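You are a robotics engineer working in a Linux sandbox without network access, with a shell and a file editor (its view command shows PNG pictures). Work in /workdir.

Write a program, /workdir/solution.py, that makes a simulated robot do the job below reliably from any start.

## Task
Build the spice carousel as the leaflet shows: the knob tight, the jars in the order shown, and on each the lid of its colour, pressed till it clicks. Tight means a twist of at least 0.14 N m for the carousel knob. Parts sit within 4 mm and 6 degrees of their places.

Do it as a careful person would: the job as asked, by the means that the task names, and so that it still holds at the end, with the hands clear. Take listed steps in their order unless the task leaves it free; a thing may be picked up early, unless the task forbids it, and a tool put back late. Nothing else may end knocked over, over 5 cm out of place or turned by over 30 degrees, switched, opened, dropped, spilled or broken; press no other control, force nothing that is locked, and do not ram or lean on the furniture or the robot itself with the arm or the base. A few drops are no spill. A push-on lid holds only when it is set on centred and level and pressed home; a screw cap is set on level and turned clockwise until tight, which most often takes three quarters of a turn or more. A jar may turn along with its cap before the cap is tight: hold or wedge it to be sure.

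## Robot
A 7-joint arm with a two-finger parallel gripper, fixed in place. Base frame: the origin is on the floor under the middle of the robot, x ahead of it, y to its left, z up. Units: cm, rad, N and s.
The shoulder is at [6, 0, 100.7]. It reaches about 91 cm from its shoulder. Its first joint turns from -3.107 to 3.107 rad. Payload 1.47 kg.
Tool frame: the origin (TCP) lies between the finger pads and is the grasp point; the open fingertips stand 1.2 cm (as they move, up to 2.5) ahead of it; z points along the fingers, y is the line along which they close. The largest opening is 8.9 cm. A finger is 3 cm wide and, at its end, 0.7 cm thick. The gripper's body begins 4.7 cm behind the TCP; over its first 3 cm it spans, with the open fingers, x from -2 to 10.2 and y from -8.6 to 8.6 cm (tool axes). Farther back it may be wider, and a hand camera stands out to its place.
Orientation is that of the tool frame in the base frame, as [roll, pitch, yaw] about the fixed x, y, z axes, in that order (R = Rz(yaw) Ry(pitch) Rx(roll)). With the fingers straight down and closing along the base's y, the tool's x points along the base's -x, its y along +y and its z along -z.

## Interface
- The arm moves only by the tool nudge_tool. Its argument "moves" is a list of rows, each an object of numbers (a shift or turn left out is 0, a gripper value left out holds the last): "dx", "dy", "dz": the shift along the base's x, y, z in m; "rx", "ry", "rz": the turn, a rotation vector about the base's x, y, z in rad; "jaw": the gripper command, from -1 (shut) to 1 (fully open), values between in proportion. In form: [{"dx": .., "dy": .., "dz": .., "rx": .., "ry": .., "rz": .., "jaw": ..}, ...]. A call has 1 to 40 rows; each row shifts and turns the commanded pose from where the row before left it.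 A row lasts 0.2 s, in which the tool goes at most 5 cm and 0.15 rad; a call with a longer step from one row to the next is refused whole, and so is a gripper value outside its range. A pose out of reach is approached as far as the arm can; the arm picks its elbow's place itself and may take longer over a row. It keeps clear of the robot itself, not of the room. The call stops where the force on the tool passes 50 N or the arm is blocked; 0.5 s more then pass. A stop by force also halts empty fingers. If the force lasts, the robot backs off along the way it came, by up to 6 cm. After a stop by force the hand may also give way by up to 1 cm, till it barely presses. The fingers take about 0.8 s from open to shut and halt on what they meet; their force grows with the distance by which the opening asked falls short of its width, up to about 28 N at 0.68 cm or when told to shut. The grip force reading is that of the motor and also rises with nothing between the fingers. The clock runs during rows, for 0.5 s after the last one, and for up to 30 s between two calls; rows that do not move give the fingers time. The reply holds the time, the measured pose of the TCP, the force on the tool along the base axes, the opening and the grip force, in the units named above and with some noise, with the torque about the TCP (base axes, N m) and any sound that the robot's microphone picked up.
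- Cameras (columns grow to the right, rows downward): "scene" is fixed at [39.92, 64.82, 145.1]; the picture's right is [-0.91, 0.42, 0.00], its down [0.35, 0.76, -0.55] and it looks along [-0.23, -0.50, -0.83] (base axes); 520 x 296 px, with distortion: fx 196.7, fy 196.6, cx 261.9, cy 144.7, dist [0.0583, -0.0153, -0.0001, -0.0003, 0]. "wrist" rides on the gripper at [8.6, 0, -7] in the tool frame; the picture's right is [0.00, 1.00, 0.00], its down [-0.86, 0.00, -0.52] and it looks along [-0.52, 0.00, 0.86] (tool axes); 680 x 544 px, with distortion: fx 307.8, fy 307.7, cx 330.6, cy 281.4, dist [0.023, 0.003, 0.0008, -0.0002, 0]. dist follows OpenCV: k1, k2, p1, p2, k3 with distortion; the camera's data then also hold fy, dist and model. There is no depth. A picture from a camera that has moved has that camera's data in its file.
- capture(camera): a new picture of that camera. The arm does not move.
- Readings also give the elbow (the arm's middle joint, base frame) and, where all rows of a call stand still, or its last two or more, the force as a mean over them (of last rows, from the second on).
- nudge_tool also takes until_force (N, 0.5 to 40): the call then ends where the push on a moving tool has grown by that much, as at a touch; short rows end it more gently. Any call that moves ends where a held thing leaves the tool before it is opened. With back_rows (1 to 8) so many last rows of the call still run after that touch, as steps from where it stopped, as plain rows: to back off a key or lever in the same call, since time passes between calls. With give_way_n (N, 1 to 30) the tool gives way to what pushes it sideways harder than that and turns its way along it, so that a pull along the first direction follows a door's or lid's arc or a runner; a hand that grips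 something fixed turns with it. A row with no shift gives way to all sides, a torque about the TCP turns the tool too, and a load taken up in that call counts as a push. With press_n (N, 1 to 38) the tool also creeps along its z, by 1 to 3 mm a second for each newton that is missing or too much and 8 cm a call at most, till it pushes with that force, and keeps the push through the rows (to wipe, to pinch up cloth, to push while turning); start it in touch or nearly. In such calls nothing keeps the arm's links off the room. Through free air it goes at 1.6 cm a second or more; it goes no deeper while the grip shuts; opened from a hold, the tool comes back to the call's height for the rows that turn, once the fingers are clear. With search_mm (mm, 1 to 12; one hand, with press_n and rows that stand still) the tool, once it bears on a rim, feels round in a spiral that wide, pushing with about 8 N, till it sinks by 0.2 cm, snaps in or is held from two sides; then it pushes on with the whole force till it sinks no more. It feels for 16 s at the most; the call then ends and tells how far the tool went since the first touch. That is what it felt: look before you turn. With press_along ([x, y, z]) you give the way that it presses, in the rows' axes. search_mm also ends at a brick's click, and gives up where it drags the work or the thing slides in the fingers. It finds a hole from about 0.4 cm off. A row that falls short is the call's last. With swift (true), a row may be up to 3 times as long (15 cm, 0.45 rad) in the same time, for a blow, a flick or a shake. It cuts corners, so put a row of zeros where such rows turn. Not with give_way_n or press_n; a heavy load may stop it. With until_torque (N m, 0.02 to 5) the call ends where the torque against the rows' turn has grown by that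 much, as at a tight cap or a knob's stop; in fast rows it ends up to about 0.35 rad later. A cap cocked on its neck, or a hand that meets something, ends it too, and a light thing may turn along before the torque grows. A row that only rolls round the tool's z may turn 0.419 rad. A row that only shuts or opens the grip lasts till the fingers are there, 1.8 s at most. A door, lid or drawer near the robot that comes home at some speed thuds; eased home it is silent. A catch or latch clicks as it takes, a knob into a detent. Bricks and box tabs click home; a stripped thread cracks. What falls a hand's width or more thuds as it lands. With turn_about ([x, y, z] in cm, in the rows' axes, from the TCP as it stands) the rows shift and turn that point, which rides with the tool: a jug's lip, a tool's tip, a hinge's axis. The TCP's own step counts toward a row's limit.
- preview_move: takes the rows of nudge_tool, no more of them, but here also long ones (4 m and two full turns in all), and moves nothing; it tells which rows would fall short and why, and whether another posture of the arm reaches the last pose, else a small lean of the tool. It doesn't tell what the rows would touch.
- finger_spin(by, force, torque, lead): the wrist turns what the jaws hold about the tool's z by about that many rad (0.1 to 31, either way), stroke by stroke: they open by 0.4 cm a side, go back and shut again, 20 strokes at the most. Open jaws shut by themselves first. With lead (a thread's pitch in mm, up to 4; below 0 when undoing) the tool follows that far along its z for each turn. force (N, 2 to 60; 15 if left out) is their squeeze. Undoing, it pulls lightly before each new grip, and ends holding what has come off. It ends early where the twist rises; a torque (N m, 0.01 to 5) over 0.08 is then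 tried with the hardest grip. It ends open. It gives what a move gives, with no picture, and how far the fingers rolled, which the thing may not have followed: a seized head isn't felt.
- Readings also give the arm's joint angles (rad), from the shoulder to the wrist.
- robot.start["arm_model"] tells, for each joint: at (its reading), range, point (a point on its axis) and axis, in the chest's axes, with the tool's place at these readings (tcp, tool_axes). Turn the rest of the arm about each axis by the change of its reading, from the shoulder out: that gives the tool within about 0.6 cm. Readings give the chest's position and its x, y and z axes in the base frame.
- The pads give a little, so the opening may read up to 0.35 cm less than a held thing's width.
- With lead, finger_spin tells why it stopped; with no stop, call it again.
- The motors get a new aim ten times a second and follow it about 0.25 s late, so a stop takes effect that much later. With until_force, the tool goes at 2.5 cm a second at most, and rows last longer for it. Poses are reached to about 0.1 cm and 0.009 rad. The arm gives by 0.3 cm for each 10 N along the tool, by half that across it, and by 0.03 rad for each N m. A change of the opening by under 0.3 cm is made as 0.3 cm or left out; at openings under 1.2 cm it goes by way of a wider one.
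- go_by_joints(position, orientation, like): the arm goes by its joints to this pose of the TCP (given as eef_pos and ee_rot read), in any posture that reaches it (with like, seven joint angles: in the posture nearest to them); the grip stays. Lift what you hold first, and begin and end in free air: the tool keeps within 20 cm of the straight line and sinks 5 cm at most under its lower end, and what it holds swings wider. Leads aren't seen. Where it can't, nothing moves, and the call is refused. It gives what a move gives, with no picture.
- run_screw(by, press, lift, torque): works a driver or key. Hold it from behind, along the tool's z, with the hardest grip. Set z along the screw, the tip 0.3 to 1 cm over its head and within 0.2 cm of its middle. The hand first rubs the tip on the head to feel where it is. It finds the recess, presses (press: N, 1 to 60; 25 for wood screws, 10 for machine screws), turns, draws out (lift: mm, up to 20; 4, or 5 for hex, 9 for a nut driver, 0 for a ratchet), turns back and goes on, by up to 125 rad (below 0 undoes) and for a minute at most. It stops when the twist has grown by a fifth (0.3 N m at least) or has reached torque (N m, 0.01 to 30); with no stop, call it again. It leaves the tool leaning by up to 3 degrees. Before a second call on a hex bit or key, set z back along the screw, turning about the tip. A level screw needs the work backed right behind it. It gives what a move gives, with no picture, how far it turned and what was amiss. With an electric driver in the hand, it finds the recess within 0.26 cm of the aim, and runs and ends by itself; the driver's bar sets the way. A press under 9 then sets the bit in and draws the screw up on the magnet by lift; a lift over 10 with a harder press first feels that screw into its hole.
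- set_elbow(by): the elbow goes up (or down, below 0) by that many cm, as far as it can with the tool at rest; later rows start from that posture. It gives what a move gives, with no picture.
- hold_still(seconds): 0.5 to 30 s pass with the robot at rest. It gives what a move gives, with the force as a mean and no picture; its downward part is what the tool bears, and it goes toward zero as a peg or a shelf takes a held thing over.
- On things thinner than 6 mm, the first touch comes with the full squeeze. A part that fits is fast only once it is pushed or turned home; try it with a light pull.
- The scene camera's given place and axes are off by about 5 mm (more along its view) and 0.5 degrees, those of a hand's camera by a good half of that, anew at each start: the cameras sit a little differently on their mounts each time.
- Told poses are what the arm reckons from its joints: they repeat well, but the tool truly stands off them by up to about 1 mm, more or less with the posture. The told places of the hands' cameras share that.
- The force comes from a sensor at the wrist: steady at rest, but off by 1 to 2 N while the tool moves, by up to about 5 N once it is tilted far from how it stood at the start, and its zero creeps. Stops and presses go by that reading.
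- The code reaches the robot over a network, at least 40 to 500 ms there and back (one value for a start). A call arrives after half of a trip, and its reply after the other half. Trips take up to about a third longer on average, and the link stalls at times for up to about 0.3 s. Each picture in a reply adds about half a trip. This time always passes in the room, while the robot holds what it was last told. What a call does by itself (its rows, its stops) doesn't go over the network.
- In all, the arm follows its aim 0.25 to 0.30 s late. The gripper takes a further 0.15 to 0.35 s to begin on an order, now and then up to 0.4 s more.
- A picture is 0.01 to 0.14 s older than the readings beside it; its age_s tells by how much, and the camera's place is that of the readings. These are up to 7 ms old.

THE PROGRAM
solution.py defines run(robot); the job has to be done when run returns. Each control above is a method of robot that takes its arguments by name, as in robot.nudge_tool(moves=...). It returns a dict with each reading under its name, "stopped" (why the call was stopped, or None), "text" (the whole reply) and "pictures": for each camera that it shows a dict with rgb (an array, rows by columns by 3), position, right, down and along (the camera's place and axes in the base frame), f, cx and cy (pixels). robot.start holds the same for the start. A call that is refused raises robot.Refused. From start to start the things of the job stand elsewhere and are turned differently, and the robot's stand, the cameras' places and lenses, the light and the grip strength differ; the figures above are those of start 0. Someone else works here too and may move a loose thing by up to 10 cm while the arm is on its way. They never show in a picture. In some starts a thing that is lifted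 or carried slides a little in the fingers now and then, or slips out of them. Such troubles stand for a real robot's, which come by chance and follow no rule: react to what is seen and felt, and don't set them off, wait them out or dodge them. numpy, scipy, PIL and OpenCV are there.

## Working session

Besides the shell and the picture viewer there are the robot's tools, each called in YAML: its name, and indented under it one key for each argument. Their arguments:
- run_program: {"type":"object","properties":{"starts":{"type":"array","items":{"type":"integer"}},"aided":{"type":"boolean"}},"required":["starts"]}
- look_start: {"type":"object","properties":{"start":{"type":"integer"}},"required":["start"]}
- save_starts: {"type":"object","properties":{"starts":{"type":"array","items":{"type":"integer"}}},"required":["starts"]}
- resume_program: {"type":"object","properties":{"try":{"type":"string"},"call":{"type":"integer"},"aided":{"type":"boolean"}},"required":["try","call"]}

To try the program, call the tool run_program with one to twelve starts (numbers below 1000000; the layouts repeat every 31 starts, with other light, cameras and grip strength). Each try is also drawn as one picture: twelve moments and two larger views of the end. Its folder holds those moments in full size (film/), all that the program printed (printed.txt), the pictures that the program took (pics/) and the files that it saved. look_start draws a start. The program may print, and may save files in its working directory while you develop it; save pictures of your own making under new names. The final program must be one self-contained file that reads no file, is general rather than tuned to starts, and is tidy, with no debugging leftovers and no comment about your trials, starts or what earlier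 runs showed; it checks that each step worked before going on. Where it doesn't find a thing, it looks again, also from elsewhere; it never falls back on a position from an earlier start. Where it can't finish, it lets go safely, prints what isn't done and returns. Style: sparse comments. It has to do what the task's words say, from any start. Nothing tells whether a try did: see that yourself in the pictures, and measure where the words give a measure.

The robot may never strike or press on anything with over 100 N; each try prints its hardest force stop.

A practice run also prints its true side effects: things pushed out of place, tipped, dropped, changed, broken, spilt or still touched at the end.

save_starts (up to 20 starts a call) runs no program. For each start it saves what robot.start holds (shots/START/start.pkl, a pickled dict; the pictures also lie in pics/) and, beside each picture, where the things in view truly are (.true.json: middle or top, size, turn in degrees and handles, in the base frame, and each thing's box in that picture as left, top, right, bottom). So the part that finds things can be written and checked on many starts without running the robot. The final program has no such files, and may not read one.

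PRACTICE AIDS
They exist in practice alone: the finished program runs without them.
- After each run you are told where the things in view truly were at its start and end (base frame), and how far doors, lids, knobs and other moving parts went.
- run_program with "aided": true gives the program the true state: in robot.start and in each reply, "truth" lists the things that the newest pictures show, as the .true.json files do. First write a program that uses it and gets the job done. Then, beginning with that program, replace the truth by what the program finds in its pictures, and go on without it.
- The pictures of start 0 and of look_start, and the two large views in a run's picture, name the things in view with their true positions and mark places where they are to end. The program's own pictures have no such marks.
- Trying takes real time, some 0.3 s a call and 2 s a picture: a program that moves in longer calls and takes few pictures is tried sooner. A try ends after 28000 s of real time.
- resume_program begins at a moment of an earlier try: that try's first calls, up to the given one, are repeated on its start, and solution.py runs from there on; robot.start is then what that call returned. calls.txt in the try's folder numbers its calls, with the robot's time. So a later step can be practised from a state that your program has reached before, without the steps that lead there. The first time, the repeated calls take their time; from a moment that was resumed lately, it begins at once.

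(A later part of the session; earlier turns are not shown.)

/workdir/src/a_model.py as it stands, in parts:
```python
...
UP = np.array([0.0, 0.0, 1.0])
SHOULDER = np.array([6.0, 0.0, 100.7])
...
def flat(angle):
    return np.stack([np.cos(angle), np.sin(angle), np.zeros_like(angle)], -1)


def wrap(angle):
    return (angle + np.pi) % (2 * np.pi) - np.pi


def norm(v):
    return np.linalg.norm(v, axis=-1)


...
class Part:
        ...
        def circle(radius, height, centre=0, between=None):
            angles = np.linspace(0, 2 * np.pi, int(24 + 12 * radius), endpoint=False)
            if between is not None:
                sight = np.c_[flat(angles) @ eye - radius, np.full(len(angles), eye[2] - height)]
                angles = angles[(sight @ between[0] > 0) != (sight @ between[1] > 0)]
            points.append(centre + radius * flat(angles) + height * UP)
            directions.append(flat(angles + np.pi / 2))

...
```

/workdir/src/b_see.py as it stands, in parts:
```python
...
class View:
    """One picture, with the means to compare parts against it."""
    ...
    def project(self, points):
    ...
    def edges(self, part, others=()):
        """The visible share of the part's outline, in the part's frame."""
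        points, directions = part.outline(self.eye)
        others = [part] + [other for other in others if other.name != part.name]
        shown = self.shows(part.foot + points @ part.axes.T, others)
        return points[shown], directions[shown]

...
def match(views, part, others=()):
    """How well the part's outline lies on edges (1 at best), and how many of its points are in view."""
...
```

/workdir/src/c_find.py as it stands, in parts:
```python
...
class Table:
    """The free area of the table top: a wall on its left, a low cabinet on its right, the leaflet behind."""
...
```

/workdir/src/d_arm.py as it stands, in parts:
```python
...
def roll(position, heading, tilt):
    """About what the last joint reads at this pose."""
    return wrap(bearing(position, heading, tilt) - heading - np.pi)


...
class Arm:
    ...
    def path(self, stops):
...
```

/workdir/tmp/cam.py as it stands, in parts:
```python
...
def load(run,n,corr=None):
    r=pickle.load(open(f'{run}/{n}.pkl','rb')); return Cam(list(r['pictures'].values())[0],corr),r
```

View /workdir/tmp/m.png

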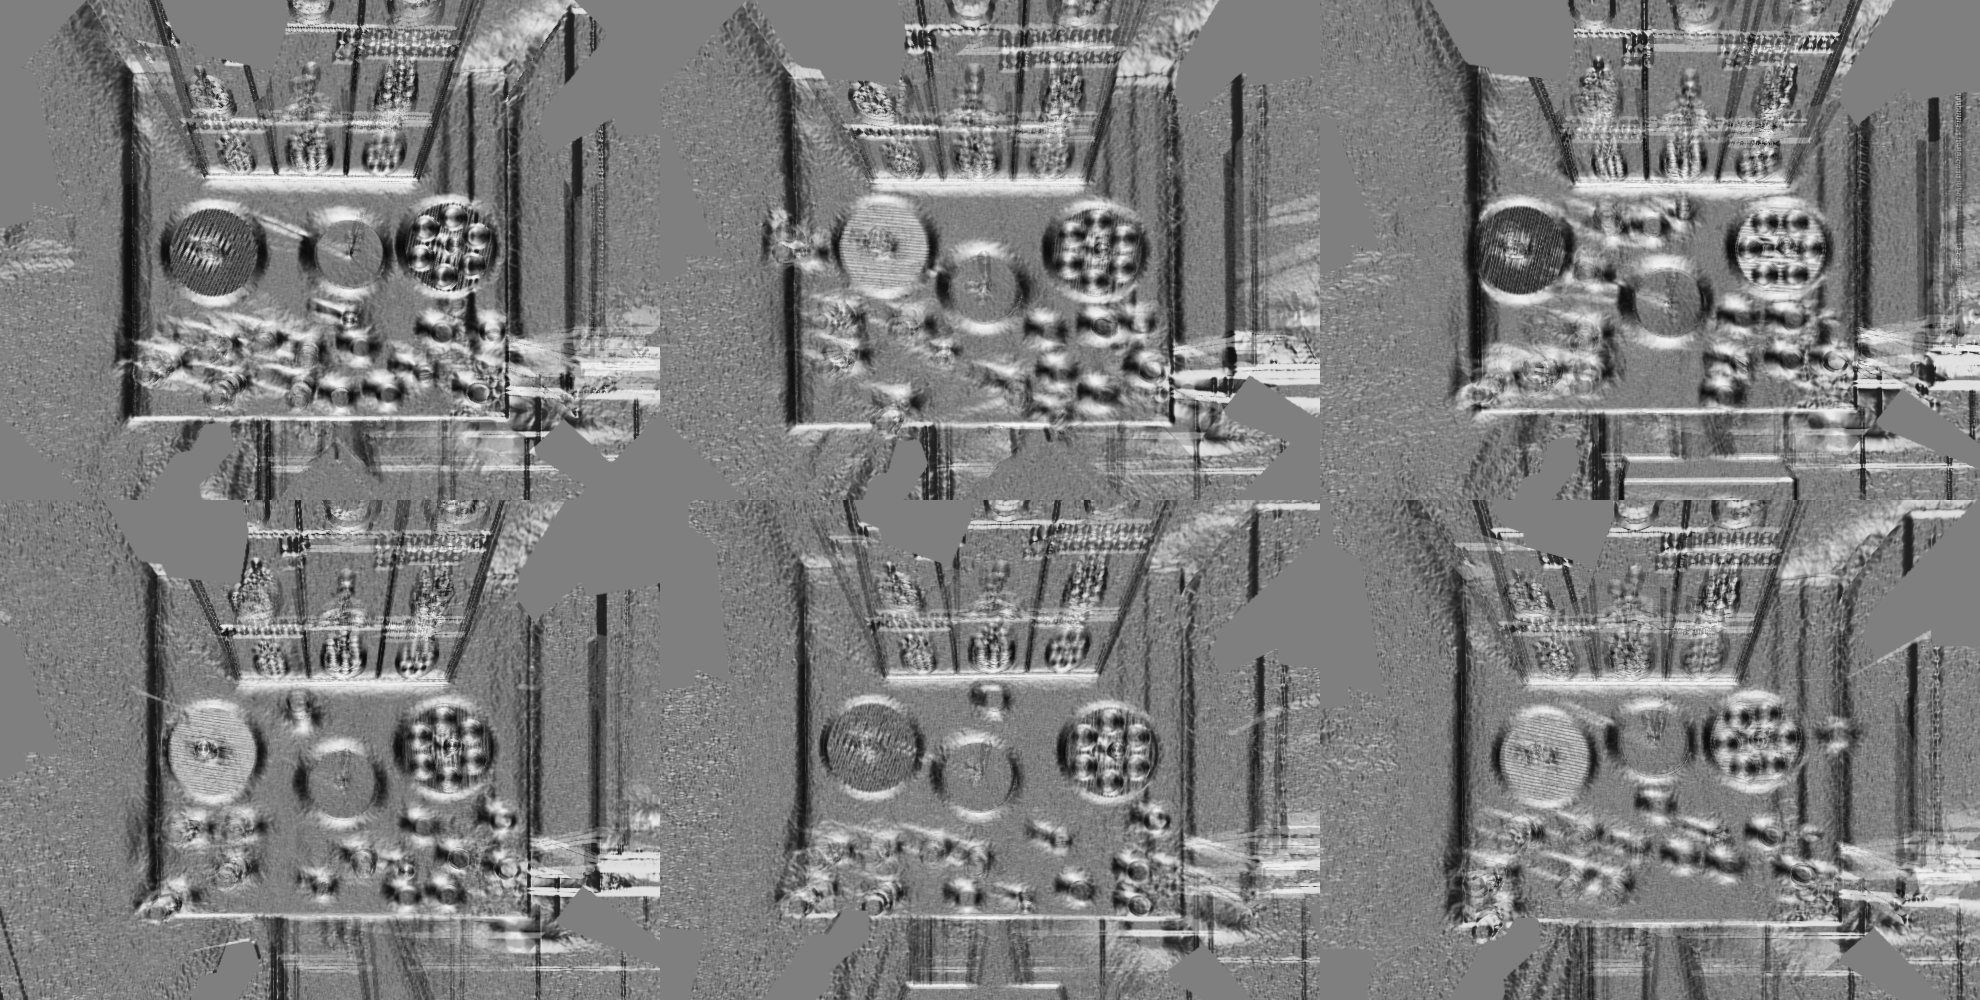

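```bash
cd /workdir; ls runs/016_start20/pics | grep png | tr '\n' ' ' | sed 's/_wrist.png//g'; python - <<'E'
import pickle
V=pickle.load(open('runs/016_start20/views.pkl','rb'))
print([v['n'] for v in V])
E
grep -c capture runs/016_start20/calls.txt; grep capture runs/016_start20/calls.txt | awk '{printf "%s ", $1}'
```

```text
000_scene.png 000 004 005_scene.png 007 010 012 015 018 021 027 036 046 049 052 058 065 067 070 077 083 085 088 094 101 103 106 111 127 129 131 137 142 144 146 152 157 159 162 167 172 174 177 182 187 189 192 197 202 204 207 213 215 217 219 221 224 226 228 230 232 234 236 238 241 243 245 247 249 251 253 255 258 260 263 265 267 269 271 273 276 278 280 [3, 5, 7, 9, 11, 13, 15, 20, 26, 34, 36, 38, 43, 48, 50, 52, 57, 62, 64, 66, 71, 77, 79, 81, 86, 97, 99, 101, 106, 111, 113, 115, 120, 125, 127, 129, 134, 139, 141, 143, 148, 153, 155, 157, 162, 167, 169, 171, 177, 179, 181, 183, 185, 187, 189, 191, 193, 195, 197, 199, 201, 203, 205, 207, 209, 211, 213, 215, 217, 219, 221, 224, 226, 228, 230, 232, 234, 236, 238, 240]
81
3 4 6 8 10 12 14 16 21 27 35 37 39 44 49 51 53 58 63 65 67 72 78 80 82 87 98 100 102 107 112 114 116 121 126 128 130 135 140 142 144 149 154 156 158 163 168 170 172 178 180 182 184 186 188 190 192 194 196 198 200 202 204 206 208 210 212 214 216 218 220 222 225 227 229 231 233 235 237 239 241 
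```

```bash
cd /workdir; cat > tmp/h.py <<'E'
import pickle,sys,time,glob,os
exec(''.join(open(f).read() for f in sorted(glob.glob('/workdir/src/[a-e]_*.py'))))
def log(*a): print(*a)
def logstock(*a): pass
np.set_printoptions(precision=2, suppress=True, linewidth=200)
def load(run):
    V=pickle.load(open(f'runs/{run}/views.pkl','rb'))
    files=[f for f in sorted(glob.glob(f'runs/{run}/pics/*_wrist.png')) if not os.path.basename(f).startswith('000')]
    for v,f in zip(V,files[-len(V):]): v['file']=f
    return {v['n']:v for v in V}
def mkview(v):
    pic=dict(v['cam'],rgb=cv2.imread(v['file'])[...,::-1].copy())
    return View(pic,v['mount'],v['hand'])
def mktable(v):
    t=Table.__new__(Table); t.__dict__.update(v['table']); return t
def mkparts(v): return [Part(*p) for p in v['parts']]
def show(v,parts,z=1,crop=None):
    im=(np.clip(v.image*0.45,0,1)**0.8*255).astype(np.uint8)[...,::-1].copy()
    im=cv2.resize(im,None,fx=z,fy=z,interpolation=cv2.INTER_CUBIC)
    for p in parts:
        pts,_=v.edges(p,parts)
        for u in v.project(p.foot+pts@p.axes.T): cv2.circle(im,tuple(np.round(((u+0.5)*z-0.5)*8).astype(int)),5,(0,255,0),-1,cv2.LINE_AA,3)
    if crop is not None:
        c=(v.project(np.array(crop[0],float))*z).astype(int); h=crop[1]
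        im=cv2.copyMakeBorder(im,2000,2000,2000,2000,0)[c[1]+2000-h:c[1]+2000+h,c[0]+2000-h:c[0]+2000+h]
    return im
def tile(ims,n,path='tmp/m.png'):
    ims=ims+[np.zeros_like(ims[0])]*(-len(ims)%n)
    cv2.imwrite(path,np.vstack([np.hstack(ims[i:i+n]) for i in range(0,len(ims),n)]))
E
python - <<'E'
exec(open('tmp/h.py').read())
V=load('016_start20')
tile([show(mkview(V[n]),[]) for n in (177,179,181,183)],2)
E
```

```text
(no output)
```

View /workdir/tmp/m.png

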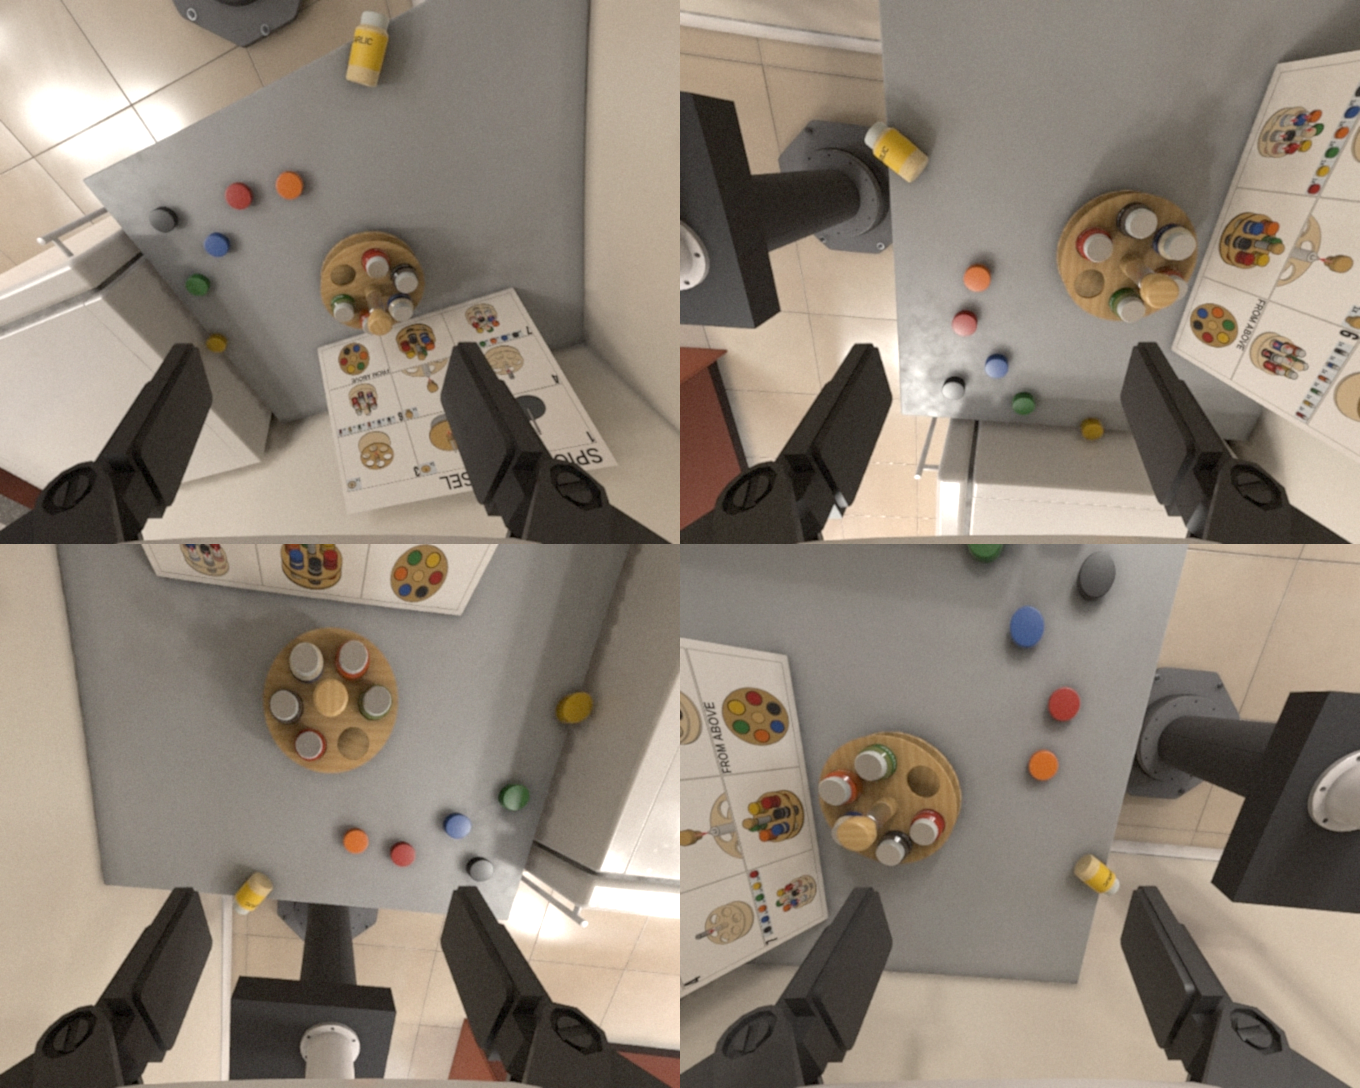

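```bash
cd /workdir; for s in 3 8 10 15 20; do echo S$s; grep -h ' held ' runs/016_start$s/log.txt | awk '{printf "%s ", $0; print ""}' | sed -E 's/^[0-9]+ held //; s/\] \[([^]]*)\].*/] \1/' | tr -s ' ' | tr '\n' ';'; echo; done; cat runs/016_start*/printed.txt | cut -c1-200; python - <<'E'
import pickle,numpy as np
s=pickle.load(open('shots/0/start.pkl','rb'))
for j in (s['arm_model']['joints'] if 'joints' in s['arm_model'] else s['arm_model'].items()): print(j)
E
grep -n -A22 ' spin ' runs/016_start10/log.txt | tail -26 | cut -c1-210
```

```text
S3
turntable [ 0.02 0.08 -0. 0.01 0. ] 0.7 0.7;ring [ 0.08 -0.08 -0. -0.05 0. ] 0.68 0.68;sleeve [-0.12 0.11 0.01 -0.01 0. ] 0.64 0.64;knob [ 0.11 -0.09 0.01 0.01 0. ] 0.68 0.68;red jar [-0.09 0.05 0. 0.04 0. ] 0.62 0.62;black jar [-0.08 0.08 0. -0.03 0. ] 0.56 0.56;blue jar [-0.03 0.03 0.01 0.05 0. ] 0.46 0.46;orange jar [-0.14 0.08 0.01 0.1 0. ] 0.6 0.6;green jar [-0.07 0.05 0.01 0.04 0. ] 0.56 0.56;yellow jar [-0.14 0.11 0.01 -0.03 0. ] 0.53 0.53;red lid [ 0.07 0.02 0. 0.01 -0. ] 0.78 0.78;black lid [-0.04 -0.02 -0. -0.02 0. ] 0.74 0.74;blue lid [ 0.07 -0.1 0. 0.01 0. ] 0.83 0.83;orange lid [-0. 0.01 0.01 0.04 0. ] 0.81 0.81;green lid [ 0.01 -0.06 -0. 0. -0. ] 0.83 0.83;yellow lid [ 0.04 -0.08 0. 0.04 -0. ] 0.84 0.84;
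S8
turntable [ 0.14 -0.08 0. -0.09 0. ] 0.7 0.7;ring [-0.17 0. 0. 0.06 0.08] 0.62 0.36;sleeve [-0.02 -0.05 0.02 0.04 0. ] 0.6 0.6;knob [0.01 0.01 0.01 0.02 0. ] 0.59 0.59;red jar [-0.05 -0.01 0.01 0.06 0. ] 0.56 0.56;black jar [-0.01 -0.12 0.01 0.04 0. ] 0.62 0.62;blue jar [-0.09 -0.06 0.01 0.07 0. ] 0.47 0.46;orange jar [-0.04 0. 0.01 0.15 0. ] 0.5 0.29;green jar [-0. -0.02 0.01 0.12 0. ] 0.5 0.35;yellow jar [-0.1 0.05 0.02 0.09 0. ] 0.41 0.38;red lid [ 0.07 -0.08 0.01 0.07 0. ] 0.78 0.78;black lid [ 0.04 -0.09 -0. 0.07 -0. ] 0.74 0.74;blue lid [ 0.03 -0.1 0.01 -0.1 -0. ] 0.7 0.7;orange lid [ 0.12 -0.2 0.01 0.04 -0. ] 0.7 0.7;green lid [ 0.05 -0.03 0.01 0.09 -0. ] 0.82 0.82;yellow lid [ 0.06 -0.2 0.01 0.09 -0. ] 0.82 0.82;
S10
turntable [ 0.02 -0.02 -0. 0.02 0. ] 0.62 0.62;49 . 117.90 [ 66.31 -20.5 91.63] e [ 4.9 -25.02 -2.76] F [0.2 0. 0.2] w 0.00 q [-0.11 -0.22 2.13 0.08] {'stopped': 'stopped in row 5: the held thing left the tool; the commanded pose is ', 'stopped in row 5': 'the held thing left the tool; the commanded pose is now the measured o'} ;49 TROUBLE ring the arm was stopped on its way: stopped in row 5: the held thing left the tool; the commanded pose is now the measured one ;ring [ 0.09 -0.06 -0. -0.01 0. ] 0.57 0.57;sleeve [-0.27 0.51 0.02 0.02 0. ] 0.55 0.55;knob [ 0.05 -0.03 0.01 -0.03 -0. ] 0.57 0.57;
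S15
turntable [ 0.08 -0.12 -0.01 0.07 -0. ] 0.64 0.65;ring [ 0.21 -0.05 -0. -0.02 -0. ] 0.33 0.32;38 . 95.80 [40.67 53.29 83.58] e [-0.2 -0.01 -7.71] F [-0.7 0.7 1.6] w 2.41 q [ 0.88 0.12 2.15 -0.11] {'stopped': 'stopped in row 3: it sank and bears again, or is held from two sides; ', 'the tool went since the first ': '[-0.21, -0.03, -7.72]', 'stopped in row 3': 'it sank and bears again, or is held from two sides; the commanded pose'} ;sleeve [-0.12 0.08 0.02 0.05 0. ] 0.69 0.69;knob [ 0.17 -0.23 0.02 0.09 -0. ] 0.83 0.83;knob [ 0.07 -0.12 0.01 0.05 -0. ] 0.63 0.63;red jar [-0.09 -0.02 0.01 0.14 0. ] 0.5 0.46;black jar [-0.03 -0.01 0.01 0.09 0. ] 0.56 0.56;blue jar [-0.17 0.14 0.02 0.1 0. ] 0.47 0.5 ;orange jar [-0.07 0.14 0. 0.04 0. ] 0.56 0.55;green jar [ 0.05 -0.03 0. 0.12 0. ] 0.59 0.39;yellow jar [-0.06 0.04 0.01 0.17 0. ] 0.55 0.38;red lid [ 0.07 -0.05 0.01 0.06 0. ] 0.79 0.79;black lid [ 0.02 -0.1 0.02 0.08 0. ] 0.85 0.85;blue lid [-0.1 -0.05 0.01 0.12 0. ] 0.86 0.86;orange lid [ 0.05 -0.04 0.01 0.1 0. ] 0.9 0.9;green lid [ 0.04 -0.12 0. 0.09 -0. ] 0.88 0.88;yellow lid [ 0.03 0.02 -0. 0.07 -0. ] 0.75 0.76;
S20
green lid [ 0.02 -0.14 0.01 0.03 -0. ] 0.66 0.66;turntable [ 0.05 -0.12 -0. 0.09 0. ] 0.62 0.62;ring [ 0.1 -0.13 -0. 0.06 -0. ] 0.58 0.58;sleeve [-0.08 0.03 0.02 0.05 -0. ] 0.65 0.65;74 . 178.50 [73.52 6.8 87.57] e [-0.36 0.14 -4.71] F [-0.7 0. 1.3] w 2.24 q [ 0.51 -0.5 1.54 0.06] {'stopped': 'stopped in row 3: it sank and bears again, or is held from two sides; ', 'the tool went since the first ': '[-0.36, 0.15, -4.68]', 'stopped in row 3': 'it sank and bears again, or is held from two sides; the commanded pose'} ;knob [ 0.19 -0.09 0.01 0.03 0. ] 0.63 0.63;red jar [-0.07 0.05 0. 0.04 0. ] 0.58 0.58;black jar [ 0.06 -0.14 0. -0.01 0. ] 0.7 0.7;blue jar [-0.07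 0.04 0.02 0.02 0. ] 0.52 0.52;orange jar [-0.07 0.11 0.01 0.1 0. ] 0.5 0.5;green jar [-0.01 0.02 -0. 0.01 0. ] 0.66 0.66;175 . 538.00 [ 49.67 12.38 101.22] e [-19.52 9.34 0.14] F [-0.4 -0.2 0.8] w 0.00 q [ 0.14 0.11 2.2 -0.17] {'stopped': 'stopped in row 6: the held thing left the tool; the commanded pose is ', 'heard': 'thud', 'stopped in row 6': 'the held thing left the tool; the commanded pose is now the measured o'} ;175 TROUBLE yellow jar the arm was stopped on its way: stopped in row 6: the held thing left the tool; the commanded pose is now the measured one ;
Not done: the arm does not reach its goal
done; 4; real; 239; cpu; 44; 15 TROUBLE turntable the turntable is not where it was; 49 TROUBLE ring the arm was stopped on its way: stopped in row 5: the held thing left the tool; the commanded pose 
done; 16; real; 414; cpu; 45
Not done: the yellow jar was not found
done; 9; real; 403; cpu; 65; 175 TROUBLE yellow jar the arm was stopped on its way: stopped in row 6: the held thing left the tool; the commanded pose is now the measured one; 191 TROUBLE yellow jar t
done; 16; real; 401; cpu; 47
done; 16; real; 414; cpu; 44
('at', [1.72316, -0.30788, 0.01676, 1.99735, 0.00489, 1.45229, -1.40255])
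('range', [[-3.05433, 3.05433], [-2.02458, 2.05949], [-3.05433, 3.05433], [-0.05236, 3.15905], [-3.05433, 3.05433], [-1.65806, 3.10669], [-3.05433, 3.05433]])
('point', [[6.0, 0.0, 0.0], [6.0, 0.0, 0.0], [7.35, -8.77, 27.92], [6.5, -3.84, 29.51], [0.63, 30.59, 33.15], [0.63, 30.59, 33.15], [-0.64, 38.08, 23.45]])
('axis', [[0.0, 0.0, 1.0], [-0.9884, -0.1517, 0.0], [0.046, -0.2995, 0.953], [-0.9859, -0.1675, -0.0051], [-0.1658, 0.979, -0.1185], [-0.986, -0.167, -0.0002], [0.0003, -0.0003, -1.0]])
('slides', [False, False, False, False, False, False, False])
('tcp', [-0.63, 38.07, 8.47])
('tool_axes', [[-1.0, 0.0005, -0.0003], [0.0005, 1.0, -0.0003], [0.0003, -0.0003, -1.0]])
122:104 spin 12.01 None [0.13 0.02 4.18]
123-105   . 366.60 [62.33  4.74 91.56] e [-0.04 -0.05  0.04] F [ 0.2 -0.4 -0.1] w 5.21 q [ 0.23 -0.17  1.72  1.48] 
124-106   . 382.70 [62.5   4.79 91.6 ] e [0.13 0.   0.08] F [ 0.1 -0.2  0.2] w 5.21 q [ 0.61 -0.63  1.7   2.98] {'stopped': 'the twist at the wrist rose to the torque asked for', 'fingers rolled': '1.082', 'str
125:106 spin 1.08 the twist at the wrist rose to the torque asked for [0.13 0.   4.1 ]
126-107   . 383.80 [62.5   4.77 95.14] e [ 0.   -0.02 -0.08] F [ 0.2 -0.4 -0.2] w 5.21 q [ 0.61 -0.64  1.64  3.  ] 
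127-108 carousel [62.37  4.76] moved [-0.   -0.02] -0.00 score 0.60 414
128-108 built knob 0.32 62 colour 0.03
129-108 holes [1.07 1.1  1.09 1.09 1.04 1.02]
130-108 plan black jar 0.08 tilt 0.10 1.44 2.58 0.04 0.02
131-109   . 394.20 [60.45  7.41 95.16] e [ 12.51 -24.91  -0.06] F [ 0.4 -0.2 -0.1] w 4.92 q [ 1.05 -2.05  1.64  3.06] {'out of reach, approached as fa': 'row 6 (row 6: joint 7 at its end (1 is at the shoulder);
132-110   . 395.90 [60.47  7.5  95.16] e [ 12.53 -24.82  -0.06] F [ 0.3 -0.2  0.3] w 4.92 q [ 1.05 -2.05  1.64  3.06] {'out of reach, approached as fa': 'row 1 (row 1: joint 7 at its end (1 is at the shoulder);
133-111   . 396.70 [60.48  7.5  95.16] e [ 12.54 -24.82  -0.06] F [ 0.2 -0.5 -0.1] w 4.92 q [ 1.05 -2.05  1.64  3.06] {'out of reach, approached as fa': 'row 1 (row 1: joint 7 at its end (1 is at the shoulder);
134-111 TROUBLE black jar the arm does not reach its goal
135-112   . 397.50 [60.47  7.47 95.29] e [-0.01 -0.03  0.02] F [ 0.  -0.3  0.3] w 4.92 q [ 1.05 -2.05  1.64  3.06] 
136-113   . 399.80 [ 48.54   4.91 119.02] e [-0.03  0.04  0.02] F [-0.4 -0.3 -0.2] w 8.87 q [ 1.01 -2.37  1.36  2.86] 
137-115   . 401.20 [ 49.8    5.63 117.31] e [-3.88 -2.61  5.31] F [ 0.  -0.4  0.2] w 8.87 q [ 0.68 -2.67  1.33  3.06] {'out of reach, approached as fa': 'row 3 (row 3: joint 7 at its end (1 is at the shoulder);
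138-116   . 402.00 [ 49.77   5.66 117.34] e [-3.91 -2.58  5.34] F [-0.1 -0.3  0.3] w 8.87 q [ 0.68 -2.67  1.33  3.06] {'out of reach, approached as fa': 'row 1 (row 1: joint 7 at its end (1 is at the shoulder);
139-117   . 402.90 [ 49.77   5.66 117.34] e [-3.91 -2.58  5.34] F [-0.3 -0.3  0.1] w 8.87 q [ 0.68 -2.67  1.33  3.06] {'out of reach, approached as fa': 'row 1 (row 1: joint 7 at its end (1 is at the shoulder);
140-117 TROUBLE black jar the arm does not reach its goal
141-118   . 404.10 [ 48.58   4.92 118.96] e [ 0.01  0.05 -0.04] F [ 0.2 -0.4  0. ] w 8.87 q [ 0.78 -2.6   1.34  2.77] 
142-120   . 405.50 [ 49.81   5.73 117.34] e [-3.87 -2.51  5.34] F [ 0.  -0.3  0.1] w 8.87 q [ 0.7  -2.65  1.32  3.06] {'out of reach, approached as fa': 'row 3 (row 3: joint 7 at its end (1 is at the shoulder);
143-121   . 406.30 [ 49.8    5.73 117.35] e [-3.88 -2.51  5.35] F [-0.1 -0.2  0.3] w 8.87 q [ 0.7  -2.65  1.32  3.06] {'out of reach, approached as fa': 'row 1 (row 1: joint 7 at its end (1 is at the shoulder);
144-122   . 407.10 [ 49.8    5.74 117.35] e [-3.88 -2.5   5.35] F [ 0.  -0.4  0.2] w 8.87 q [ 0.7  -2.65  1.32  3.06] {'out of reach, approached as fa': 'row 1 (row 1: joint 7 at its end (1 is at the shoulder);
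145-122 TROUBLE black jar the arm does not reach its goal
146-123   . 408.40 [ 48.55   4.83 119.02] e [-0.02 -0.04  0.02] F [ 0.1 -0.5 -0.2] w 8.87 q [ 0.75 -2.63  1.34  2.77] 
147-125   . 409.80 [ 49.72   5.61 117.4 ] e [-3.96 -2.63  5.4 ] F [ 0.  -0.3 -0.1] w 8.87 q [ 0.73 -2.62  1.33  3.06] {'out of reach, approached as fa': 'row 3 (row 3: joint 7 at its end (1 is at the shoulder);
```

```bash
cd /workdir; cat > tmp/t5.py <<'E'
exec(open('tmp/h.py').read())
import re
def wrist(position, axes):
    along = axes[..., 2]
    end = position - 24.68 * along - SHOULDER
    forearm = end
    for _ in range(4):
        offset = forearm - (forearm * along).sum(-1, keepdims=True) * along
        offset = offset / np.maximum(norm(offset), 1e-6)[..., None]
        centre = end - 7.6 * offset
        span = norm(centre)
        pitch = np.arcsin(centre[..., 2] / span) - np.arccos(np.clip((span ** 2 + 347) / (70.24 * span), -1, 1)) - 0.2225
        way = np.arctan2(centre[..., 1], centre[..., 0])
        forearm = np.cos(pitch)[..., None] * flat(way) + np.sin(pitch)[..., None] * UP
    inward = np.sin(pitch)[..., None] * flat(way) - np.cos(pitch)[..., None] * UP
    return (np.arctan2((along*flat(way+np.pi/2)).sum(-1),(along*inward).sum(-1)), np.arccos((along*forearm).sum(-1)), np.arctan2(-(offset*axes[...,1]).sum(-1),(offset*axes[...,0]).sum(-1)))
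for s in (3,8,15,20):
    V=load(f'016_start{s}'); Q={}
    for l in open(f'runs/016_start{s}/log.txt'):
        m=re.match(r'(\d+) +\. .* q \[([^\]]*)\]',l)
        if m: Q[int(m[1])]=np.array(m[2].split(),float)
    rows=[]
    for n,v in V.items():
        k=max(i for i in Q if i<n); q=Q[k]; p,A,w=v['hand']
        h=np.arctan2(-A[0,1],A[1,1]); t=np.arctan2(-A[2,0],-A[2,2])
        q5,q6,q7=wrist(p,A)
        rows.append([n,t,q[1],q5,q6,wrap(q[3]-roll(p,h,t)),wrap(q[3]-q7)])
    R=np.array(rows); print(s,'old err',np.abs(R[:,5]).max(),'new',np.abs(R[:,6]).max(),'minq6',R[:,4].min(),'max q5',np.abs(R[:,3]).max())
    print(R[np.argsort(-np.abs(R[:,5]))[:3]]); print(R[np.argsort(R[:,4])[:2]])
E
python tmp/t5.py
```

```text
3 old err 1.026272175969119 new 2.7814223403648635 minq6 0.06185865273955415 max q5 0.8954276110155925
[[30.   -0.7   0.93  0.73  0.06 -1.03  2.11]
 [24.   -0.65  0.94  0.9   0.29 -0.9  -0.07]
 [19.   -0.66  0.88  0.83  0.31 -0.86 -0.12]]
[[30.   -0.7   0.93  0.73  0.06 -1.03  2.11]
 [12.   -0.65  0.33  0.07  0.17  0.3   0.39]]
8 old err 0.4096860345696296 new 3.053856165117235 minq6 0.09163801309487288 max q5 0.35764980763890253
[[189.     0.2    0.49  -0.23   0.56   0.41   0.25]
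 [ 24.    -0.65   0.08  -0.36   0.29   0.35   0.06]
 [ 20.    -0.7    0.2    0.08   0.09   0.32   0.15]]
[[20.   -0.7   0.2   0.08  0.09  0.32  0.15]
 [51.   -0.69  0.16 -0.    0.11  0.27  0.11]]
15 old err 0.28560886033751487 new 2.1264433461302525 minq6 0.13170999428812463 max q5 0.4468640419346376
[[241.    -0.2    0.28  -0.24   0.42   0.29   0.11]
 [225.    -0.15   0.43  -0.09   0.48   0.27   0.21]
 [162.     0.1    0.61  -0.1    0.99   0.27   0.22]]
[[35.   -0.7   0.15 -0.23  0.13 -0.03  0.67]
 [41.   -0.7   0.17 -0.31  0.16 -0.03  1.02]]
20 old err 0.6820013445085009 new 1.2159656383661137 minq6 0.11166861929702962 max q5 0.47621334819845323
[[52.   -0.69  0.19  0.31  0.27 -0.68  1.18]
 [50.   -0.69 -0.05  0.48  0.24 -0.44  0.03]
 [48.   -0.64 -0.05  0.38  0.24 -0.35  0.02]]
[[34.   -0.7  -0.13 -0.03  0.11 -0.3   0.03]
 [26.   -0.7  -0.12  0.07  0.13 -0.3  -0.03]]
```

```bash
cd /workdir; cp -r src tmp/src_v1; for s in 3 8 15 20; do grep -B1 ' lowered ' runs/016_start$s/log.txt | grep -v '^--' | paste - - | sed -E "s/^[0-9]+ +\. [^{]*(\{'stopped': '([^']{0,40}))?.*\t/\2 | /" | sed -E 's/^.*\t/NOSTOP /' | cut -c1-130; done | awk '{print}' | sort | cut -c1-120 | head -80; grep -h ' built ' runs/016_start{3,8,15,20}/log.txt | awk '{ $1=""; $2=""; printf "%s;", $0}'
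```

```text
 | 150 lowered orange jar [ 0.03  0.02 -0.1 ] [-1.4 -0.1  3.5]
 | 32 lowered turntable [-0.04 -0.02  3.84] [-1.   0.9 -0.7]
 | 33 lowered turntable [-0.1  -0.17  0.07] [-3.  0.  8.]
stopped in row 2: the force on the tool  | 169 lowered red lid [ 0.01 -0.   -0.  ] [-0.5  0.6  1. ]
stopped in row 2: the force on the tool  | 180 lowered red lid [-0.02 -0.    0.17] [ 1.  -0.1  1.2]
stopped in row 2: the force on the tool  | 183 lowered red lid [0.01 0.01 0.11] [-0.4 -0.5  1.3]
stopped in row 2: the force on the tool  | 185 lowered black lid [0.03 0.05 0.09] [-0.3  1.1  1.6]
stopped in row 2: the force on the tool  | 196 lowered black lid [0.05 0.03 0.14] [ 0.2 -0.7  1. ]
stopped in row 2: the force on the tool  | 200 lowered black lid [-0.01  0.03  0.18] [-1.  -0.6  1.3]
stopped in row 2: the force on the tool  | 201 lowered blue lid [-0.03 -0.04  0.12] [-0.4  1.4  1.2]
stopped in row 2: the force on the tool  | 212 lowered blue lid [-0.06  0.04  0.15] [ 0.2 -0.2  0.6]
stopped in row 2: the force on the tool  | 216 lowered blue lid [0.07 0.   0.08] [-1.  -0.2  1.5]
stopped in row 2: the force on the tool  | 217 lowered orange lid [0.02 0.03 0.07] [-0.3  0.5  1.6]
stopped in row 2: the force on the tool  | 228 lowered orange lid [0.01 0.02 0.19] [ 0.6 -0.3  0.9]
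stopped in row 2: the force on the tool  | 232 lowered orange lid [ 0.01 -0.01  0.13] [-0.8  0.4  1.1]
stopped in row 2: the force on the tool  | 233 lowered green lid [ 0.03 -0.02  0.1 ] [-0.7  0.4  0.9]
stopped in row 2: the force on the tool  | 244 lowered green lid [-0.01  0.03  0.09] [0.5 0.  0.9]
stopped in row 2: the force on the tool  | 248 lowered green lid [ 0.07 -0.03  0.2 ] [-0.5 -0.4  0.5]
stopped in row 2: the force on the tool  | 249 lowered yellow lid [ 0.06 -0.02  0.14] [-0.3  0.7  1.5]
stopped in row 2: the force on the tool  | 260 lowered yellow lid [0.08 0.05 0.26] [ 0.2 -0.4  1. ]
stopped in row 2: the force on the tool  | 264 lowered yellow lid [0.   0.   0.06] [-0.6 -0.5  0.5]
stopped in row 2: the force on the tool  | 31 lowered turntable [ 0.03  0.07 11.85] [0.  0.1 1.3]
stopped in row 2: the force on the tool  | 37 lowered ring [ 0.02 -0.03  7.85] [-1.1  0.2  0.5]
stopped in row 2: the force on the tool  | 65 lowered knob [ 0.05  0.04 -0.25] [0.3 0.3 0.5]
stopped in row 2: the force on the tool  | 76 lowered knob [-0.07 -0.   -0.39] [-0.2  0.8  0.4]
stopped in row 2: the force on the tool  | 79 lowered knob [-0.01 -0.04 -0.22] [-0.5 -0.2  1. ]
stopped in row 2: the force on the tool  | 88 lowered knob [-0.05  0.03 -0.26] [-0.4 -1.   0.7]
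stopped in row 3: it sank and bears agai | 38 lowered ring [-0.15  0.    0.16] [-0.7  0.7  1.6]
stopped in row 3: it sank and bears agai | 74 lowered sleeve [-0.04  0.06 -0.03] [-0.7  0.   1.3]
stopped in row 3: the force on the tool  | 108 lowered red jar [ 0.03  0.12 -0.05] [-0.3 -0.2  1.3]
stopped in row 3: the force on the tool  | 110 lowered black jar [0.05 0.05 0.12] [0.3 0.1 0.8]
stopped in row 3: the force on the tool  | 113 lowered black jar [0.   0.03 0.01] [-0.3 -0.1  0.9]
stopped in row 3: the force on the tool  | 113 lowered blue jar [-0.03  0.03 -0.04] [0.  0.4 0.3]
stopped in row 3: the force on the tool  | 122 lowered black jar [-0.01  0.04  0.14] [-0.4 -0.1  1. ]
stopped in row 3: the force on the tool  | 124 lowered blue jar [0.11 0.04 0.05] [0.3 0.3 0.9]
stopped in row 3: the force on the tool  | 127 lowered blue jar [ 0.06  0.03 -0.13] [-0.7 -0.1  0.9]
stopped in row 3: the force on the tool  | 127 lowered orange jar [ 0.04 -0.04 -0.09] [-0.2  0.5  0.8]
stopped in row 3: the force on the tool  | 136 lowered blue jar [-0.   -0.03 -0.01] [-0.6  0.2  1.6]
stopped in row 3: the force on the tool  | 138 lowered orange jar [0.04 0.04 0.01] [0.8 0.1 0.5]
stopped in row 3: the force on the tool  | 141 lowered green jar [-0.04 -0.01 -0.02] [-0.4  1.2  1.2]
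stopped in row 3: the force on the tool  | 141 lowered orange jar [-0.08 -0.02 -0.17] [-0.7  0.4  0.6]
stopped in row 3: the force on the tool  | 152 lowered green jar [-0.07 -0.05  0.02] [ 0.3 -0.1  0.2]
stopped in row 3: the force on the tool  | 155 lowered green jar [-0.04 -0.02  0.04] [-0.4  0.   0.4]
stopped in row 3: the force on the tool  | 155 lowered yellow jar [ 0.12  0.14 -0.16] [-0.3  1.   0.8]
stopped in row 3: the force on the tool  | 164 lowered green jar [ 0.12 -0.02 -0.02] [-0.4  0.   0.8]
stopped in row 3: the force on the tool  | 166 lowered yellow jar [-0.1   0.03 -0.06] [0.5 0.2 0.7]
stopped in row 3: the force on the tool  | 169 lowered yellow jar [ 0.   -0.01 -0.04] [-0.1 -0.6  0.7]
stopped in row 3: the force on the tool  | 73 lowered sleeve [ 0.04 -0.03  4.66] [-0.4  0.1  1.5]
stopped in row 3: the force on the tool  | 85 lowered red jar [-0.04 -0.08 -0.06] [-0.2  0.4  1. ]
stopped in row 3: the force on the tool  | 96 lowered red jar [0.04 0.08 0.01] [0.4 0.1 0.7]
stopped in row 3: the force on the tool  | 99 lowered black jar [ 0.05  0.09 -0.03] [0.  0.5 0.6]
stopped in row 3: the force on the tool  | 99 lowered red jar [-0.01 -0.03  0.04] [-0.3 -0.2  0.8]
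stopped in row 4: the force on the tool  | 37 lowered ring [0.16 0.07 0.18] [-0.2  0.3  0.1]
stopped in row 4: the force on the tool  | 48 lowered ring [0.02 0.05 0.19] [-0.1  0.3  0.7]
stopped in row 4: the force on the tool  | 51 lowered sleeve [-0.    0.09 -0.12] [-0.4  0.6  1.1]
stopped in row 4: the force on the tool  | 52 lowered sleeve [-0.   -0.12 -0.12] [0.9 0.4 0.8]
stopped in row 4: the force on the tool  | 59 lowered ring [0.01 0.04 0.17] [-0.6  0.2  1.5]
stopped in row 4: the force on the tool  | 62 lowered sleeve [ 0.01 -0.01  0.03] [0.2 0.  0.8]
stopped in row 6: the force on the tool  | 21 lowered turntable [ 0.07  0.01 -0.01] [ 0.4 -0.3 -1. ]
stopped in row 6: the force on the tool  | 23 lowered turntable [0.03 0.   0.15] [-1.3  0.5  0.1]
stopped in row 6: the force on the tool  | 45 lowered turntable [ 0.1  -0.02  0.14] [-0.7  0.3  1. ]
  turntable 0.73 155 colour 0.03;  ring 0.73 332 colour 0.02;  sleeve 0.37 99 colour 0.30;  knob 0.51 63 colour 0.16;  red jar 0.63 89 colour 0.13;  black jar 0.58 89 colour 0.56;  blue jar 0.49 89 colour 0.05;  orange jar 0.63 91 colour 0.03;  green jar 0.55 94 colour 0.09;  yellow jar 0.53 94 colour 0.30;  red lid 0.75 57 colour 0.07;  black lid 0.46 57 colour 0.13;  blue lid 0.71 57 colour 0.07;  orange lid 0.78 57 colour 0.10;  green lid 0.65 57 colour 0.02;  yellow lid 0.70 57 colour 0.01;  turntable 0.61 145 colour 0.01;  ring 0.63 326 colour 0.01;  sleeve 0.46 97 colour 0.30;  knob 0.51 63 colour 0.13;  red jar 0.47 93 colour 0.22;  black jar 0.51 90 colour 0.52;  blue jar 0.43 92 colour 0.35;  orange jar 0.57 94 colour 0.30;  green jar 0.51 89 colour 0.14;  yellow jar 0.48 93 colour 0.30;  red lid 0.56 57 colour 0.04;  black lid 0.26 57 colour 0.05;  blue lid 0.55 57 colour 0.06;  orange lid 0.75 57 colour 0.07;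  green lid 0.56 57 colour 0.04;  yellow lid 0.58 57 colour 0.00;  turntable 0.65 159 colour 0.02;  ring 0.64 336 colour 0.01;  sleeve 0.38 98 colour 0.30;  knob 0.56 63 colour 0.04;  red jar 0.58 91 colour 0.17;  black jar 0.58 90 colour 0.44;  blue jar 0.48 92 colour 1.06;  orange jar 0.48 98 colour 0.30;  green jar 0.60 89 colour 0.33;  yellow jar 0.60 89 colour 0.04;  red lid 0.68 57 colour 0.05;  black lid 0.51 57 colour 0.16;  blue lid 0.80 57 colour 0.05;  orange lid 0.70 57 colour 0.05;  green lid 0.68 57 colour 0.07;  yellow lid 0.69 57 colour 0.09;  turntable 0.65 158 colour 0.02;  ring 0.65 321 colour 0.00;  sleeve 0.35 98 colour 0.30;  knob 0.26 64 colour 0.05;  red jar 0.49 91 colour 0.27;  black jar 0.60 89 colour 0.60;  blue jar 0.46 92 colour 0.71;  orange jar 0.57 92 colour 0.01;  green jar 0.56 91 colour 0.82;
```

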